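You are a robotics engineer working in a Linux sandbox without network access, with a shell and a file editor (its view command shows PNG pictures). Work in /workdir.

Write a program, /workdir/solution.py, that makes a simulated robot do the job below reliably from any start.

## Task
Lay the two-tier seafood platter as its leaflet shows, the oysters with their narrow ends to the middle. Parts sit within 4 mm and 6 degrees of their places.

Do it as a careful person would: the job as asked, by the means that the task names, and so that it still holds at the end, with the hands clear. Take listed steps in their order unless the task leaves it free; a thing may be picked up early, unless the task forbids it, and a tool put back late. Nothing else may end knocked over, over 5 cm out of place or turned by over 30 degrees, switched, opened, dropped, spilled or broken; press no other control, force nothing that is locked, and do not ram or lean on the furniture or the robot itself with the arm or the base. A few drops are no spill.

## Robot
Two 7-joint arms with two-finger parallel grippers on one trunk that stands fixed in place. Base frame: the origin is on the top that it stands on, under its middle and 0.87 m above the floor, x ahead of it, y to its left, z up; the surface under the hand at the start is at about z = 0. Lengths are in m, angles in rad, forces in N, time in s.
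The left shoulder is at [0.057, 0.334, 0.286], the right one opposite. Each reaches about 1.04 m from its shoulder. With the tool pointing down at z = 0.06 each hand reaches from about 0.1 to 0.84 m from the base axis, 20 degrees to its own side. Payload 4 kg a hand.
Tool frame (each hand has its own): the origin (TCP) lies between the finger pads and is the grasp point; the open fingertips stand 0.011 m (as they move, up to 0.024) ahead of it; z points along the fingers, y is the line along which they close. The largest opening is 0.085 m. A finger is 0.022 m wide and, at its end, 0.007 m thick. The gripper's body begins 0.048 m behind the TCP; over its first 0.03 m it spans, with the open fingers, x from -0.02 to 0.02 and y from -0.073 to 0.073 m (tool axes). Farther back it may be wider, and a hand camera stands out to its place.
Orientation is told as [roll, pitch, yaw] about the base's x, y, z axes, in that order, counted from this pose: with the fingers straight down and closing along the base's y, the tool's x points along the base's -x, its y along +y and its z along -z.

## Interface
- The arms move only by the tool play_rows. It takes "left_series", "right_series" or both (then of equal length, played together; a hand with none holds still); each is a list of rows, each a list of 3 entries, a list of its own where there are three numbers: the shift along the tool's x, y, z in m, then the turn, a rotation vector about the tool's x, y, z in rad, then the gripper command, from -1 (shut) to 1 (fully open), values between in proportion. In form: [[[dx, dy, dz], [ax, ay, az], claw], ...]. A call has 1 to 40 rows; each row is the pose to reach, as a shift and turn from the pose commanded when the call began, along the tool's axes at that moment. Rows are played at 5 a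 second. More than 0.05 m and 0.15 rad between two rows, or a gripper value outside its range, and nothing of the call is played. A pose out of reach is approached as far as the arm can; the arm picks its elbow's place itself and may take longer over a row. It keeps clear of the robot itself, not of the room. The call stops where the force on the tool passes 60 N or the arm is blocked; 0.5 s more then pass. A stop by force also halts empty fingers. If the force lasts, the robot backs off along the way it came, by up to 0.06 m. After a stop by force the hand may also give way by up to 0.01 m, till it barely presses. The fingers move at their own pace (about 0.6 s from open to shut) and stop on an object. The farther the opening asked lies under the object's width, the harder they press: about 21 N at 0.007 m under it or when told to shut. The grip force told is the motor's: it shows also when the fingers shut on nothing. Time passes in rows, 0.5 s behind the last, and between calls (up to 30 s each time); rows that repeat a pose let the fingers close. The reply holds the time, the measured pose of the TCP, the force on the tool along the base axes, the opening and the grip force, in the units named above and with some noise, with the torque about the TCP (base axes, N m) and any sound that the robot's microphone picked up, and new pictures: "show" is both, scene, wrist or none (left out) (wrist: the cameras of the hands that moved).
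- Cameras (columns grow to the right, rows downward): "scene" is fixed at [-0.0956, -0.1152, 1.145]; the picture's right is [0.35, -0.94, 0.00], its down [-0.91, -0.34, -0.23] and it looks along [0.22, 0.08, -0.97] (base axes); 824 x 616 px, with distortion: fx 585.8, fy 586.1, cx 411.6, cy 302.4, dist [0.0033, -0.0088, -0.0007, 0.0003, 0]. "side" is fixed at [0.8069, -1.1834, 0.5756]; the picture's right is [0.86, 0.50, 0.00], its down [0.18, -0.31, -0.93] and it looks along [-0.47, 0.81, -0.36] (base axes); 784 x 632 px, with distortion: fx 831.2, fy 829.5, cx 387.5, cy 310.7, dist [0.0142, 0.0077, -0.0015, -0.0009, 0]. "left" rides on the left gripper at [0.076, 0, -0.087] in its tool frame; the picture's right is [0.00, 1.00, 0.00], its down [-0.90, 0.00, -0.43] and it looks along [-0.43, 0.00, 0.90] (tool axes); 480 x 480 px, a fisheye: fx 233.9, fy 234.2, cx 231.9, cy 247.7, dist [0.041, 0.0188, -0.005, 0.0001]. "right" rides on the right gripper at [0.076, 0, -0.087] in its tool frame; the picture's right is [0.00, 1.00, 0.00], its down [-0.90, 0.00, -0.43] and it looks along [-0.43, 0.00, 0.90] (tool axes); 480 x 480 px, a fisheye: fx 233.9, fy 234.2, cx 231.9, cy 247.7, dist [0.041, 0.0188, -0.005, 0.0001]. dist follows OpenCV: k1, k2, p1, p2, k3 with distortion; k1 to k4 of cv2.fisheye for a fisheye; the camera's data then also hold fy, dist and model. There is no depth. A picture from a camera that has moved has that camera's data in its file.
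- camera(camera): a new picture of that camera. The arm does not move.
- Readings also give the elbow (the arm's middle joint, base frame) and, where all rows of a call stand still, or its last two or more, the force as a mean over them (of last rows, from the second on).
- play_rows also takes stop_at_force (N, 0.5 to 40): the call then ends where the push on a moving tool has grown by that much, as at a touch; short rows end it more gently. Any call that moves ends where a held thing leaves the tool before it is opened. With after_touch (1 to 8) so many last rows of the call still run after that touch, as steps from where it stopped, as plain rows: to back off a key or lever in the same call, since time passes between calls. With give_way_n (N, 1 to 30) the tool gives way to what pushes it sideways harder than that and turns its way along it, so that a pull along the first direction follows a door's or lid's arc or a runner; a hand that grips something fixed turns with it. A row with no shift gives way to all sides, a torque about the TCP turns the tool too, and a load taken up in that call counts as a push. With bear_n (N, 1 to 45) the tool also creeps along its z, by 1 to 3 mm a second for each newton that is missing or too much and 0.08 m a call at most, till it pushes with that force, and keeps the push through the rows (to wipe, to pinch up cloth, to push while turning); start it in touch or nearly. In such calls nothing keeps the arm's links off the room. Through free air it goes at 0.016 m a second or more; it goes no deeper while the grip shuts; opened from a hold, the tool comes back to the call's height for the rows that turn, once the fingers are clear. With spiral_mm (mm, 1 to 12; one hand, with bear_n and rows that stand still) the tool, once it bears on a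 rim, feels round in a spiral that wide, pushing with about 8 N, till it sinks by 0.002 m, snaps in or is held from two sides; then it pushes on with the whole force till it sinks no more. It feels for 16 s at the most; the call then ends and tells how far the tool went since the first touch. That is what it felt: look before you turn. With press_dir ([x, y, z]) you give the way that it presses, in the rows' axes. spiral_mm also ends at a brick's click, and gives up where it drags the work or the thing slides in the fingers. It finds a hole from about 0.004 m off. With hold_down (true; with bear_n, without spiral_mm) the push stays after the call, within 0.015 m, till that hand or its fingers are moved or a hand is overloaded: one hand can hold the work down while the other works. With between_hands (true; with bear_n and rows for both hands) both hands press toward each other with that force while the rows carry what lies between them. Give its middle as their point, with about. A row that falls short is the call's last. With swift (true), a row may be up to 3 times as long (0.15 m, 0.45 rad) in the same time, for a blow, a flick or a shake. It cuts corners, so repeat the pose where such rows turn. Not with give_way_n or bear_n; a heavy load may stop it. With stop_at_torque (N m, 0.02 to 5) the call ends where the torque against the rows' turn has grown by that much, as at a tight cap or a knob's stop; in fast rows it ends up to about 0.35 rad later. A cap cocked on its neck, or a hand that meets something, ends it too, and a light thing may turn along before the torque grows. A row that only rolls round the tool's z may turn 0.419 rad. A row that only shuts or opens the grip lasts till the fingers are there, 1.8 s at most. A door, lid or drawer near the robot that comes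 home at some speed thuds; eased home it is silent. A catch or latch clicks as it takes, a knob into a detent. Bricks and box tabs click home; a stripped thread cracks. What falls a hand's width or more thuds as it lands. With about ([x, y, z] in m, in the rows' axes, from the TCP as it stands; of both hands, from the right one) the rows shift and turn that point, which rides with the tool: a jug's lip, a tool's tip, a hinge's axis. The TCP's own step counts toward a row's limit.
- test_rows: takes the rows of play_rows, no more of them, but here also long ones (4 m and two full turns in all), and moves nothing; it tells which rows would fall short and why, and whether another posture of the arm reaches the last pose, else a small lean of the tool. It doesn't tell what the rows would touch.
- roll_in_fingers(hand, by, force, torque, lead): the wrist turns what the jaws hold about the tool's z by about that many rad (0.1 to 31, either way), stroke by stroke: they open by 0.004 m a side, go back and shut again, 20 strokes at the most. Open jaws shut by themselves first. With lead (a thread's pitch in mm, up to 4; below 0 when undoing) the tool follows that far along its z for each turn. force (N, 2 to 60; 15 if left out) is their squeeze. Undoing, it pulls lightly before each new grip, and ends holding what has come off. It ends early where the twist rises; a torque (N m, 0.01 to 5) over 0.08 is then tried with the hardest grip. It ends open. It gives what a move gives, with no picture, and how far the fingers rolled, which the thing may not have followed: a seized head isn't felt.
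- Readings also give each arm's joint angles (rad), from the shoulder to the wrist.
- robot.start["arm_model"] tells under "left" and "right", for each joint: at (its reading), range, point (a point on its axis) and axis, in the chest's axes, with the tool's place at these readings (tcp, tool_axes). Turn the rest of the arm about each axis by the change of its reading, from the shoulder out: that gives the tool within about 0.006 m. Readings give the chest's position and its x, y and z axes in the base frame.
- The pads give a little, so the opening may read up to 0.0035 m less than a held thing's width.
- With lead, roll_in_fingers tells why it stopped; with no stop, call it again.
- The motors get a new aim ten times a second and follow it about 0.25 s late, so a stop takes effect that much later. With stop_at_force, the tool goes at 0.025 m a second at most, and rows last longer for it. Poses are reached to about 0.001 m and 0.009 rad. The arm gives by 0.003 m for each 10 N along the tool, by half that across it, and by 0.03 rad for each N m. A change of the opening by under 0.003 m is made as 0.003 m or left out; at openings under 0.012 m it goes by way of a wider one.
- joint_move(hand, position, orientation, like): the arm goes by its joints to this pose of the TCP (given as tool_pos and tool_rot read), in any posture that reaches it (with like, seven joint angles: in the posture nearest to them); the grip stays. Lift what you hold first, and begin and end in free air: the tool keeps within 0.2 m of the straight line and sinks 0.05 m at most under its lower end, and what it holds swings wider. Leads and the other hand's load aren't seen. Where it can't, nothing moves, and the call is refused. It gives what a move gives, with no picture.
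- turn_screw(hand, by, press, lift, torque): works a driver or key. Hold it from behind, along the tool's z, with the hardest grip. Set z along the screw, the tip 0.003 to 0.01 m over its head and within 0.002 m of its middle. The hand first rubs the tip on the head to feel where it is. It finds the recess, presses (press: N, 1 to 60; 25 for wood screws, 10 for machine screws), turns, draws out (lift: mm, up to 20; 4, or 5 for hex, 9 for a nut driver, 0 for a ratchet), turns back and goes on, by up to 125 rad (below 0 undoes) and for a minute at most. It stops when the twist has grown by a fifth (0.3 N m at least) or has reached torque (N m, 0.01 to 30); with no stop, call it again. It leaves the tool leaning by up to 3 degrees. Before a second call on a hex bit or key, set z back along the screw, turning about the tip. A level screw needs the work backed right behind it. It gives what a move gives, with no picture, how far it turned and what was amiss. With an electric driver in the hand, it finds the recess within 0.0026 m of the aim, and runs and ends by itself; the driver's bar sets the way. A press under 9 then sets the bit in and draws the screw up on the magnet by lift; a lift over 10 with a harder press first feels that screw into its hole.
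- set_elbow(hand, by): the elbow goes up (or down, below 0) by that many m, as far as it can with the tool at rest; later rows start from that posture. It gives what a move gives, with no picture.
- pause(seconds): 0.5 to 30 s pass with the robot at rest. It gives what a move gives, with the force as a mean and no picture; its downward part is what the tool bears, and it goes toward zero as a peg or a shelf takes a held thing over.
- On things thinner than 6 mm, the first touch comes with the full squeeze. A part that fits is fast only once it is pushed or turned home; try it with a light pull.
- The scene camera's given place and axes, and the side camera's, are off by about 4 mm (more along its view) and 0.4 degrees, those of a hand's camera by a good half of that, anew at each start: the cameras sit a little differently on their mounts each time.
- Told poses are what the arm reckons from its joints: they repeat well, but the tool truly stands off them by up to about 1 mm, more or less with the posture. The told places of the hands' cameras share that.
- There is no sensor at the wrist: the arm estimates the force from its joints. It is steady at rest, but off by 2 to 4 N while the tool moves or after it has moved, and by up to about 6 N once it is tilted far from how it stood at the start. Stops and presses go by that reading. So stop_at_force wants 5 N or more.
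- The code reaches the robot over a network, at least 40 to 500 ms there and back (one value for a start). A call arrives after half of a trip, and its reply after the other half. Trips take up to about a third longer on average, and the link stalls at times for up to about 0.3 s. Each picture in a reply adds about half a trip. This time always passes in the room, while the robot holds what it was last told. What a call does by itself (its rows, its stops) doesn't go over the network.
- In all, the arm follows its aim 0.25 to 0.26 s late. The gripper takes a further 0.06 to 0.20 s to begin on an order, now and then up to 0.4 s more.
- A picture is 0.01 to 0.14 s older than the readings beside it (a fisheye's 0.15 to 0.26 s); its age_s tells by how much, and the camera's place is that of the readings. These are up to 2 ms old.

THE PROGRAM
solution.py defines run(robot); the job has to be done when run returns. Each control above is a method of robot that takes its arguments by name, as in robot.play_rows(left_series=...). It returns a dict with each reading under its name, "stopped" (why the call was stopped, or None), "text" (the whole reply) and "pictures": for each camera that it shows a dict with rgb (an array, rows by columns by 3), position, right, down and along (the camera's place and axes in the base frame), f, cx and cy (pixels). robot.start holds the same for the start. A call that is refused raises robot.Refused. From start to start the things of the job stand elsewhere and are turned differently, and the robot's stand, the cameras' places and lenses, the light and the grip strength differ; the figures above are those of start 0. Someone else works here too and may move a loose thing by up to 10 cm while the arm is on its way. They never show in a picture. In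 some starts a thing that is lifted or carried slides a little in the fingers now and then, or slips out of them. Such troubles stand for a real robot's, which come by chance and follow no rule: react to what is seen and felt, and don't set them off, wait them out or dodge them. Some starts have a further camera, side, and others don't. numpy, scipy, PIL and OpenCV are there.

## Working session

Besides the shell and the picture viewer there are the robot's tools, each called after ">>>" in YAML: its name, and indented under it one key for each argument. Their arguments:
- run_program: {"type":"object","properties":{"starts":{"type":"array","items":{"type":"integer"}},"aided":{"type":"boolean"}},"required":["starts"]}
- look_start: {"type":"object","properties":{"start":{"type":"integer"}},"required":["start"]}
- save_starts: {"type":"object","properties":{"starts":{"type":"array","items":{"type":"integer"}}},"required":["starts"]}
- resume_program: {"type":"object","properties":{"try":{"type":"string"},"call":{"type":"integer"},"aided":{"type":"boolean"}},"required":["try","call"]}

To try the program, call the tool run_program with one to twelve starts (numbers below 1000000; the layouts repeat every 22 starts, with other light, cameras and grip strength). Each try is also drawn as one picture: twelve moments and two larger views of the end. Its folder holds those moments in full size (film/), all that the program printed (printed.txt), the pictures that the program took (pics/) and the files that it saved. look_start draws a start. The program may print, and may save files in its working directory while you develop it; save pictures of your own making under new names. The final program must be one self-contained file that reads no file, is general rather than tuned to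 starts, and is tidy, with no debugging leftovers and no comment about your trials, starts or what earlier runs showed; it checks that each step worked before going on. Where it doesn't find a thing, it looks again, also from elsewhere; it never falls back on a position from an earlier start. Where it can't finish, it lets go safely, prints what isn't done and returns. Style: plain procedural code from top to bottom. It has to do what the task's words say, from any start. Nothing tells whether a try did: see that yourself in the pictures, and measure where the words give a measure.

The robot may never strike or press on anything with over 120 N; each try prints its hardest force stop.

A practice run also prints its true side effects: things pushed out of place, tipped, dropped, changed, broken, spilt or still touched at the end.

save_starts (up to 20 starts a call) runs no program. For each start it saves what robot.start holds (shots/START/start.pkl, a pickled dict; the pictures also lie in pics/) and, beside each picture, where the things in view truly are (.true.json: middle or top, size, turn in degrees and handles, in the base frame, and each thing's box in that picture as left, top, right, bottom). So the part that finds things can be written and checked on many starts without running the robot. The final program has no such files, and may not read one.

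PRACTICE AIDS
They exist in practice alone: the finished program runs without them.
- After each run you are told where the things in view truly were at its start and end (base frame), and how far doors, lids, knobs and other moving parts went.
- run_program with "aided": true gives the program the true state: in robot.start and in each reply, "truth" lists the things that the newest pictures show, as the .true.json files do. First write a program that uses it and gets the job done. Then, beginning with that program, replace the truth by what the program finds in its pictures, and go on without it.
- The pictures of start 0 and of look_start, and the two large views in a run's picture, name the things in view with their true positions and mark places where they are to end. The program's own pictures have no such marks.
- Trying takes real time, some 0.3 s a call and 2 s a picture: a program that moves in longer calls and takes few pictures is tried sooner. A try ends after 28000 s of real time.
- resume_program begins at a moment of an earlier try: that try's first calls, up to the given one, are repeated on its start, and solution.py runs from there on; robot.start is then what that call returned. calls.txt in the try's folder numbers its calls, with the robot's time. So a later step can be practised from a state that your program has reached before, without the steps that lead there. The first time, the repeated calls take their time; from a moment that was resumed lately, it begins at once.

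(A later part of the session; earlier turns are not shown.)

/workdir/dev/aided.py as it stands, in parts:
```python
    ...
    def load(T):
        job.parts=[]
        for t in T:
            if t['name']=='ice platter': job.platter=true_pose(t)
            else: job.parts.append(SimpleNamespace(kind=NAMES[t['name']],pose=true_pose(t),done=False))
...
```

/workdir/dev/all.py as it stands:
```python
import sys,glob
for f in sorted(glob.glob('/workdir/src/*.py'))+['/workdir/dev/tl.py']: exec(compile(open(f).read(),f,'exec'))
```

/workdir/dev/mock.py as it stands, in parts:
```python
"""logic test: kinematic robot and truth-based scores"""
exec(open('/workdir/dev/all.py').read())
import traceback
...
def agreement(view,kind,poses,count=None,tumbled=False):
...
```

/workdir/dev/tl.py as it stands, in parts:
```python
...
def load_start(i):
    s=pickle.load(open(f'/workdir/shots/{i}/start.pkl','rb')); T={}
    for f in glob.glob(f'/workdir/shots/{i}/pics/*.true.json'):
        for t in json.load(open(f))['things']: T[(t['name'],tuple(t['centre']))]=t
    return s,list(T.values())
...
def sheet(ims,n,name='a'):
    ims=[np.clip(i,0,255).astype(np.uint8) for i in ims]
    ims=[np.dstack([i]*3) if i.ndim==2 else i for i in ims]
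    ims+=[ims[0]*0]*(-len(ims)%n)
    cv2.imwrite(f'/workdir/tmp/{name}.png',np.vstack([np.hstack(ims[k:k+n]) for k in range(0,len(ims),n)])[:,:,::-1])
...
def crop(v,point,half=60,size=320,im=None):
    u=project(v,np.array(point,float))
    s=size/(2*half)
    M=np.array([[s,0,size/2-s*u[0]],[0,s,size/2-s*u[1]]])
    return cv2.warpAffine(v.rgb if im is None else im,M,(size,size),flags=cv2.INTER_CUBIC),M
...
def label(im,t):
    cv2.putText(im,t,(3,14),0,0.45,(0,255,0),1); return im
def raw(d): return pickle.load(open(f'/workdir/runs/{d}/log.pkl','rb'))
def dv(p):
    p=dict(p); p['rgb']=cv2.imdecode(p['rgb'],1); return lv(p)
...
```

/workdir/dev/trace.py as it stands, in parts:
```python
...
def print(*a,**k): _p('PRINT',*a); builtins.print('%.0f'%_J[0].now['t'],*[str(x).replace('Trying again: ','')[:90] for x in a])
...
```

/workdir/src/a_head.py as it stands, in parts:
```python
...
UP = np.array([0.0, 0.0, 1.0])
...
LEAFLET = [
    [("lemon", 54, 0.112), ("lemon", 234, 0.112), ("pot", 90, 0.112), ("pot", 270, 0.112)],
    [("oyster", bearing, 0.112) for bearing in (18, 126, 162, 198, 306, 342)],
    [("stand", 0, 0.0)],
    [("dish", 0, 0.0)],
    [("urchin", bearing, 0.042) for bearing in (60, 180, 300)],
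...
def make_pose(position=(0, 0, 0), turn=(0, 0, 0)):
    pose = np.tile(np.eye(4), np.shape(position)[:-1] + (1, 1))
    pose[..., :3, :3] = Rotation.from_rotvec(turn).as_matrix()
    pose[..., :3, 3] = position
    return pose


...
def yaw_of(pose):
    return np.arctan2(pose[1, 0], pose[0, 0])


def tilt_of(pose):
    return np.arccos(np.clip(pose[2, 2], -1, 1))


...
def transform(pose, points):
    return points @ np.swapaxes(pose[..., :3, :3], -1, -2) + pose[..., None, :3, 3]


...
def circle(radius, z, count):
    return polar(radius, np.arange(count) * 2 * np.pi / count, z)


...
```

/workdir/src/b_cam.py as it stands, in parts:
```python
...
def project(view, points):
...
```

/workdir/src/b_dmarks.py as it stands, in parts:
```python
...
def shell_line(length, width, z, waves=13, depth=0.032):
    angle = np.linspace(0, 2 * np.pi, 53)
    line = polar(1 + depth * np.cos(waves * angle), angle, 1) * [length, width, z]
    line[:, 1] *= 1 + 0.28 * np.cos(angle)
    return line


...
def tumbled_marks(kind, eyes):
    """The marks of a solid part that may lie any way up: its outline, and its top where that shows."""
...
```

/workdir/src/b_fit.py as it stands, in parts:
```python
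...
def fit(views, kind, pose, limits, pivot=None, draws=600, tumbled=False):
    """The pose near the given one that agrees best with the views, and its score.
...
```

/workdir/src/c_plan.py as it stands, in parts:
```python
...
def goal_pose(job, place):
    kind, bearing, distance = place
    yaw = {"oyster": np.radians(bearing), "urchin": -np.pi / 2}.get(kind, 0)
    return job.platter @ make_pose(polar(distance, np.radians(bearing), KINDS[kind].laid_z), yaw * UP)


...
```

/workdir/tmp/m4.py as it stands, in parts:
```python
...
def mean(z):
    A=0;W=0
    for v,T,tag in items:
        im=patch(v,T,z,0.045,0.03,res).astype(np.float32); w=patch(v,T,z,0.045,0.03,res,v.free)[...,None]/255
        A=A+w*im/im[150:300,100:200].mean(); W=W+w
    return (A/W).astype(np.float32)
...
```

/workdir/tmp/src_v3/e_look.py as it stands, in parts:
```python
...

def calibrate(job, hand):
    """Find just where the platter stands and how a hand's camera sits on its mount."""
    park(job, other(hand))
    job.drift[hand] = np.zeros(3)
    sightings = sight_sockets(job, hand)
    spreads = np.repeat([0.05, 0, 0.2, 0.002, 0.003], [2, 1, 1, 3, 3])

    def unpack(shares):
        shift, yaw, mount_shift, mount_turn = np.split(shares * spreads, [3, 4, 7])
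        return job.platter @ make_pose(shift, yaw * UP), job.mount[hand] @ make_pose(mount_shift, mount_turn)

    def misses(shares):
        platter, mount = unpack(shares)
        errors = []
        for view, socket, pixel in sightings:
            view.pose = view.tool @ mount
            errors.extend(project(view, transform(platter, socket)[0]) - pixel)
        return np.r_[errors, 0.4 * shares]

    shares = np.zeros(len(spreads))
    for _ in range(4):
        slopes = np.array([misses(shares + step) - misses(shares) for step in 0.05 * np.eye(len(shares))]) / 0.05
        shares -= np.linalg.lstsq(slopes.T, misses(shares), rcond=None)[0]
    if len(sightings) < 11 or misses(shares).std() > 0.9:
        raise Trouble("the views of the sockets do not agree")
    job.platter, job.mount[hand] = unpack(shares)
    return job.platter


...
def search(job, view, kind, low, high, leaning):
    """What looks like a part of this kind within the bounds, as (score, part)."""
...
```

```bash
cd /workdir && cat > tmp/u1.py <<'E'
exec(open('/workdir/dev/all.py').read())
import re
D={19:[(379,-42,-89),(380,-41),(400,-5),(337,-42),(402,-77)],20:[(366,61,-90),(367,61),(387,24),(325,61),(387,97)],21:[(370,-37,-89),(370,-38),(391,-1),(329,-39),(391,-74)],
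28:[(368,44,-89),(368,44),(391,8),(389,81),(326,42)],30:[(337,54,-93),(337,55),(360,91),(295,57),(356,17)],34:[(374,-154,-95),(374,-154),(332,-151),(397,-120),(391,-193)],37:[(333,-49,-90),(334,-49),(356,-86),(294,-50),(356,-13)]}
E=[];Dr=[];Ed=[]
for s,(p,dish,*us) in D.items():
    lines=open(f'runs/014_start{s}/out.txt').read().split('\n'); dr=0
    job=SimpleNamespace(platter=make_pose([p[0]/1e3,p[1]/1e3,0],np.radians(p[2]+90)*UP))
    print(s,p,[l.split('calibrate')[1][:32] for l in lines if ' calibrate ' in l and 'mount' in l],'dish',dish,[l.split(':')[1][:18] for l in lines if 'move_part *dish' in l])
    for l in lines:
        if 'look drift' in l: dr=np.array(l.split('[')[1].strip(']').split(),float)
        if 'move_part *urchin' in l:
            xy=np.array(re.search(r'\(([^,]*),([^,]*),',l).groups(),float); u=min(us,key=lambda u:np.linalg.norm(u-xy))
            g=min((goal_pose(job,pl)[:2,3]*1e3 for pl in LEAFLET[-1]),key=lambda g:np.linalg.norm(g-xy))
            print('   err',(u-g).round(1),'drift',dr.round(1),'true-seen',(u-xy).round(1)); E.append(u-g); Dr.append(dr); Ed.append(u-g-np.subtract(dish,p[:2]))
E,Dr,Ed=map(np.array,(E,Dr,Ed))
for g in (0,.25,.5,.75,1): print(g,*['%.2f %.2f |'%(np.sqrt(((X-(1-g)*Dr)**2).sum(1).mean()),np.linalg.norm(X-(1-g)*Dr,axis=1).max()) for X in (E,Ed)])
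E
python3 tmp/u1.py; for r in runs/009_* runs/01[0124]_*; do [ -f $r/out.txt ] && awk -v r=$r '/ approach /{k=$3; n++} /holding False/{print r, $1, k, n, $4, $5}' $r/out.txt; done | uniq -f2 | head -30
```

```text
19 (379, -42, -89) [' left (379.5,-42.5,0.0 y0.9 t0.0', ' right (378.3,-41.8,0.0 y1.0 t0.'] dish (380, -41) ['0.71(379.2,-41.4,1']
   err [-0.   0.7] drift [ 1.5 -0. ] true-seen [0.1 0.3]
   err [0.6 0.3] drift [1.4 0.2] true-seen [0.8 1.4]
   err [1.4 1. ] drift [1.4 0.1] true-seen [1.3 0.6]
20 (366, 61, -90) [' left (366.0,60.7,0.0 y-0.3 t0.0', ' right (366.8,62.0,0.0 y-0.3 t0.'] dish (367, 61) ['0.64(366.6,61.8,10']
   err [ 1. -0.] drift [-0.1 -1. ] true-seen [-0.4 -0.4]
   err [ 0.  -0.4] drift [-0.3 -0.7] true-seen [-0.4 -0.6]
   err [ 0.  -0.6] drift [-0.3 -0.9] true-seen [ 0.1 -0.7]
21 (370, -37, -89) [' left (369.5,-37.6,0.0 y1.4 t0.0', ' right (370.2,-36.2,0.0 y1.3 t0.'] dish (370, -38) ['0.67(370.3,-37.0,1']
   err [ 1.  -1.3] drift [ 0.3 -0.9] true-seen [ 0. -1.]
   err [ 0.6 -0.7] drift [-0.  -0.8] true-seen [ 0.6 -0.3]
   err [-0.6 -1. ] drift [-0.  -0.9] true-seen [ 0.1 -1.3]
28 (368, 44, -89) [' left (367.7,44.3,0.0 y1.4 t0.0)', ' right (366.8,44.6,0.0 y1.0 t0.0'] dish (368, 44) ['0.71(367.2,44.0,10']
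   err [-0.  -1.3] drift [ 0.4 -0.9] true-seen [ 0.5 -1.1]
   err [0.6 0.3] drift [ 0.5 -0.4] true-seen [ 0.7 -0.3]
   err [1.4 0. ] drift [ 0.7 -0.9] true-seen [ 1.3 -0.5]
30 (337, 54, -93) [' left (337.1,54.6,0.0 y-3.4 t0.0', ' right (337.6,54.5,0.0 y-3.3 t0.'] dish (337, 55) ['0.82(337.6,54.6,10']
   err [-0.1  0.8] drift [-0.4  0.1] true-seen [-0.3 -0.2]
   err [-0.1  0.4] drift [ 0.1 -0.3] true-seen [ 0.2 -0.1]
   err [0.1 1.8] drift [-0.1  0.7] true-seen [-0.3  1.1]
34 (374, -154, -95) [' left (373.5,-153.1,0.0 y-5.5 t0', ' right (373.3,-154.2,0.0 y-5.5 t'] dish (374, -154) ['0.60(373.0,-154.4,']
   err [-0.2 -0.7] drift [-0.2 -0.5] true-seen [ 0.2 -0.7]
   err [-1.1 -0.4] drift [0.2 0.1] true-seen [0.2 0.1]
   err [-0.7 -0.9] drift [ 0.4 -0.5] true-seen [ 0.4 -1.3]
37 (333, -49, -90) [' left (333.1,-49.1,0.0 y0.3 t0.0', ' right (332.6,-49.7,0.0 y0.7 t0.'] dish (334, -49) ['0.64(333.7,-48.9,1']
   err [ 3. -1.] drift [ 1.7 -0.1] true-seen [2.  0.4]
   err [ 2.  -0.4] drift [1.6 0.1] true-seen [ 1.8 -0.3]
   err [ 2.  -0.6] drift [ 1.9 -0.2] true-seen [ 2.  -0.4]
0 0.95 1.64 | 1.11 2.47 |
0.25 0.97 1.97 | 0.99 2.11 |
0.5 1.06 2.36 | 0.93 1.75 |
0.75 1.20 2.76 | 0.94 1.86 |
1 1.38 3.16 | 1.03 2.24 |
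runs/009_start3 129.6 lemon 1 0.0419 0.0
runs/010_start11 536.5 oyster 9 0.0428 0.2
runs/010_start11 1211.1 oyster 21 0.0433 0.1
runs/012_start4 549.8 oyster 10 0.0433 0.1
runs/014_start35 647.6 oyster 10 0.0432 0.1
```

```bash
cd /workdir && cat > tmp/t3.py <<'E'
exec(open('/workdir/dev/all.py').read())
s,T=load_start(0)
for k in ('oyster','lemon half','sauce pot','sea urchin'): print([t for t in T if t['name']==k][0])
L=raw('014_start35'); views=[dv(L[n]) for n in (77,78,79,80,81,82,83,85)]
best=[]
for roll in (1.57,-1.57):
  for yaw in (-0.16,np.pi-0.16):
    pose=make_pose([0.408,0.367,0.023],yaw*UP)@make_pose(turn=[roll,0,0])@make_pose(-0.01*UP)
    pose,sc=fit(views,'oyster',pose,[.006,.006,.006,.5,.3,.3],pose@make_pose(0.01*UP),2000,True)
    print(roll,yaw,sc,np.degrees(tilt_of(pose)),np.degrees(yaw_of(pose)),pose[:3]@[0,0,.01,1]); best.append((sc,pose))
pose=max(best,key=lambda e:e[0])[1]
ims=[]
for v in views:
    im,M=crop(v,[0.408,0.367,0.023],45,360)
    eyes=transform(np.linalg.inv(pose[None]),v.pose[None,:3,3])
    for f,w,line in tumbled_marks('oyster',eyes):
        if v.features[f].ndim==3 and np.any(w):
            for q in project(v,transform(pose[None],line))[0]: cv2.circle(im,tuple((M@np.r_[q,1]).round().astype(int).tolist()),1,(255,0,0),-1)
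    ims.append(label(im,'%.2f'%agreement(v,'oyster',pose[None],None,True)[0]))
ims+=[crop(v,[0.408,0.367,0.023],140,360,np.dstack([v.features['shell']*255]*3))[0] for v in views[:4]]
sheet(ims,4)
E
python3 tmp/t3.py
```

```text
{'name': 'oyster', 'centre': [0.224, 0.446, 0.014], 'size': [0.079, 0.048, 0.02], 'yaw': 0.0, 'tilt': 0, 'foot_top_z': [0.004, 0.024], 'box': [356, 57, 400, 119]}
{'name': 'lemon half', 'centre': [0.171, -0.345, 0.014], 'size': [0.05, 0.05, 0.028], 'yaw': 131.0, 'tilt': 0, 'foot_top_z': [0.0, 0.028], 'box': [-32, 95, -21, 111]}
{'name': 'sauce pot', 'centre': [0.397, -0.358, 0.016], 'size': [0.048, 0.048, 0.031], 'yaw': 111.0, 'tilt': 0, 'foot_top_z': [0.0, 0.031], 'box': [-30, 194, -7, 221]}
{'name': 'sea urchin', 'centre': [0.421, 0.446, 0.018], 'size': [0.048, 0.048, 0.027], 'yaw': -90.0, 'tilt': 0, 'foot_top_z': [0.004, 0.031], 'box': [352, 191, 380, 220]}
1.57 -0.16 0.40383676419063624 114.85714601690907 -2.5572877853202782 [0.405 0.371 0.018]
1.57 2.981592653589793 0.5762175325958514 66.397058644326 173.94147093710376 [0.411 0.365 0.025]
-1.57 -0.16 0.601351176772939 65.11148106631708 -7.873874802894347 [0.409 0.365 0.025]
-1.57 2.981592653589793 0.4110043368451205 114.75302701862769 173.43205600024856 [0.408 0.371 0.018]
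```

View /workdir/tmp/a.png

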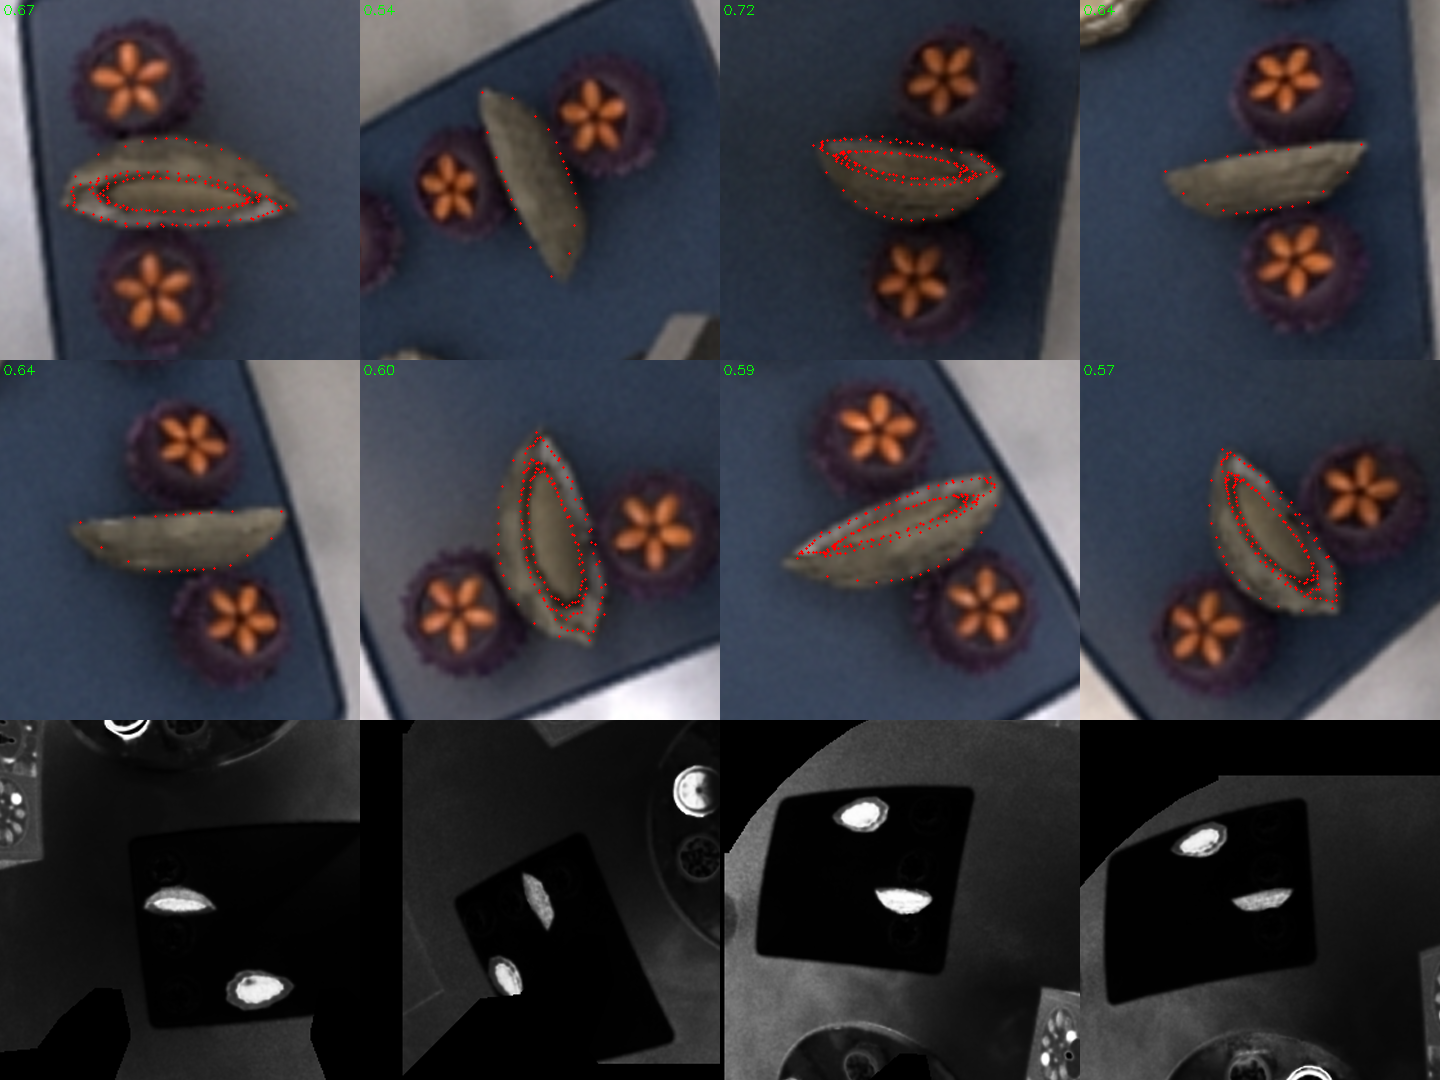

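```bash
cd /workdir && cat > tmp/t4.py <<'E'
exec(open('/workdir/dev/all.py').read())
D=pickle.load(open('tmp/odd.pkl','rb'))
L=raw('014_start35')
if not any(k[0]=='014_start35' for k in D):
    for j,ns in enumerate([(77,78,79),(80,81,82)]): D[('014_start35','oyster',(0.408,0.367,0.023),65+j,-9.0)]=[dict(L[n],n=n) for n in ns]
    pickle.dump(D,open('tmp/odd.pkl','wb'))
S=[]
for k,sel in D.items():
    if k[1]!='oyster': continue
    views=[dv(p) for p in sel]; res=[]
    for ax in ([1,0,0],[-1,0,0],[0,1,0],[0,-1,0]):
        pose=make_pose(k[2],np.radians(k[4])*UP)@make_pose(turn=np.radians(k[3])*np.array(ax))@make_pose(-0.01*UP)
        res.append(fit(views,'oyster',pose,[.004,.004,.004,.3,.3,.15],pose@make_pose(0.01*UP),2000,k[3]>50))
    P,s=max(res,key=lambda e:e[1]); S.append((views,P))
    print(k[3:],'%.0f %.0f'%(np.degrees(tilt_of(P)),np.degrees(yaw_of(P))),((P[:3]@[0,0,.01,1]-k[2])*1000).round(),round(s,2),np.round([agreement(v,'oyster',P[None],None,True)[0] for v in views],2))
x=dict(s0=.35,s1=.8,z0=0,z1=.009,z2=.02,L=.039,W=.023,dx=0,l0=.35,l1=.8)
def body_points(kind):
    rim=shell_line(x['L'],x['W'],1,depth=0)[:-1:2]+[x['dx'],0,0]
    return np.vstack([rim*[l,s,z] for l,s,z in ((x['s0'],x['s0'],x['z0']),(x['s1'],x['s1'],x['z1']),(1,1,x['z2']))])
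def total(): return np.mean([agreement(v,'oyster',P[None],4,True)[0]-agreement(v,'oyster',P[None],2,True)[0] for vs,P in S for v in vs])
st=dict(s0=.04,s1=.02,z2=.0007,L=.0005,W=.0005,dx=.0005,z0=.001); b=total(); print(b)
for it in range(6):
    for k,d in st.items():
        for sg in (1,-1):
            x[k]+=sg*d; t=total()
            if t>b: b=t; break
            x[k]-=sg*d
print(b,{k:round(v,4) for k,v in x.items()})
E
OMP_NUM_THREADS=1 python3 tmp/t4.py
```

```text
(2, -147.0) 2 -147 [ 0.  0. -2.] 0.74 [0.62 0.58 0.51]
(24, -30.0) 25 -30 [-1.  1. -0.] 0.64 [0.64 0.64 0.64]
(46, -22.0) 46 -23 [-1.  1. -1.] 0.55 [0.4  0.52 0.75]
(0, -21.0) 0 -21 [-1.  0. -1.] 0.65 [0.7  0.68 0.72]
(23, -30.0) 23 -30 [-1. -1.  0.] 0.74 [0.56 0.44 0.55]
(23, 5.0) 23 5 [-2. -1.  1.] 0.55 [0.47 0.59 0.43]
(41, 2.0) 42 2 [-0.  2. -0.] 0.59 [0.54 0.53 0.64]
(29, 6.0) 30 6 [-1.  1.  1.] 0.69 [0.82 0.55 0.54]
(17, -131.0) 18 -131 [1. 1. 0.] 0.77 [0.5  0.69 0.66]
(12, 78.0) 12 78 [-1. -0. -1.] 0.77 [0.62 0.58 0.43]
(0, 78.0) 1 78 [ 1. -1. -2.] 0.78 [0.57 0.55 0.58]
(0, 125.0) 1 124 [ 0. -0. -2.] 0.75 [0.6  0.57 0.7 ]
(65, -9.0) 66 -6 [ 1. -2.  1.] 0.63 [0.65 0.52 0.77]
(66, -9.0) 65 -7 [-0. -1.  1.] 0.61 [0.64 0.63 0.61]
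0.2903979933554573
0.31214138127065133 {'s0': 0.39, 's1': 0.88, 'z0': 0.0, 'z1': 0.009, 'z2': 0.0207, 'L': 0.0375, 'W': 0.0215, 'dx': 0.0, 'l0': 0.35, 'l1': 0.8}
```

```bash
cd /workdir && grep -h DROP runs/013_*/printed.txt | cut -d' ' -f3- | sort | awk '{printf "%s; ", $0} END{print ""}'; python3 - <<'E'
exec(open('/workdir/dev/all.py').read())
import collections
F=collections.defaultdict(list)
for d in sorted(glob.glob('runs/014_*')):
    L=raw(d[5:]); row=[]
    for p in L:
        if p['tag']=='take_hold' and p['read'][p['cam']+'_gripper_force']>1: row.append('%.0f/%.0f'%(p['read'][p['cam']+'_opening']*1000,p['read'][p['cam']+'_gripper_force']))
    print(d[9:],' '.join(row))
E
```

```text
lemon z0.08 went 43 r72 z0.041 tilt 11; lemon z0.08 went 56 r107 z0.033 tilt 13; lemon z0.08 went 56 r196 z0.014 tilt 0; lemon z0.08 went 59 r394 z0.014 tilt 0; lemon z0.08 went 70 r26 z0.039 tilt 1; lemon z0.09 went 30 r106 z0.037 tilt 161; lemon z0.09 went 70 r70 z0.034 tilt 23; lemon z0.10 went 27 r129 z0.038 tilt 72; oyster z0.08 went 23 r358 z0.014 tilt 0; oyster z0.08 went 64 r324 z0.026 tilt 23; oyster z0.09 went 61 r236 z0.016 tilt 41; oyster z0.10 went 31 r87 z0.035 tilt 0; oyster z0.10 went 36 r437 z0.014 tilt 0; oyster z0.10 went 45 r253 z0.014 tilt 0; oyster z0.10 went 74 r136 z0.032 tilt 17; oyster z0.13 went 50 r71 z0.036 tilt 2; oyster z0.15 went 26 r80 z0.039 tilt 12; pot z0.08 went 49 r435 z0.016 tilt 0; pot z0.09 went 6 r111 z0.032 tilt 180; pot z0.09 went 74 r225 z0.016 tilt 0; pot z0.09 went 84 r270 z0.016 tilt 0; pot z0.10 went 40 r237 z0.016 tilt 0; pot z0.10 went 44 r409 z0.016 tilt 0; urchin z0.07 None; urchin z0.18 went 12 r202 z0.019 tilt 31; urchin z0.18 went 180 r221 z0.014 tilt 180; urchin z0.18 went 61 r106 z0.056 tilt 8; urchin z0.19 went 102 r210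 z0.014 tilt 180; urchin z0.19 went 63 r189 z0.018 tilt 29; 
start19 47/22 47/16 47/14 47/21 48/17 48/19 48/17 48/18 48/17 48/17 8/37 2/31 44/9 45/13 44/12
start20 48/21 47/21 47/15 47/16 48/16 48/17 48/17 48/17 48/17 48/16 48/17 6/42 4/40 45/13 45/13 44/11
start21 47/14 48/18 47/14 47/18 48/17 48/17 48/17 48/17 48/17 48/15 6/30 5/29 44/10 45/11 44/10
start28 48/10 47/13 48/10 47/11 48/11 48/11 48/11 48/11 48/11 48/11 6/22 3/19 44/8 45/10 45/8
start30 47/12 47/13 47/12 47/12 48/12 48/13 48/12 48/13 48/13 48/12 6/22 2/17 45/9 45/10 44/9
start34 47/12 48/12 47/12 47/16 47/16 48/13 48/13 48/12 48/13 48/13 48/12 6/32 3/27 45/8 45/11 45/10
start35 47/15 47/17 47/22 47/18 48/19 48/20 48/19 48/19 48/19
start37 47/11 47/12 48/12 47/12 48/12 48/11 48/12 48/12 48/12 48/12 6/30 4/27 45/8 45/10 45/8
```

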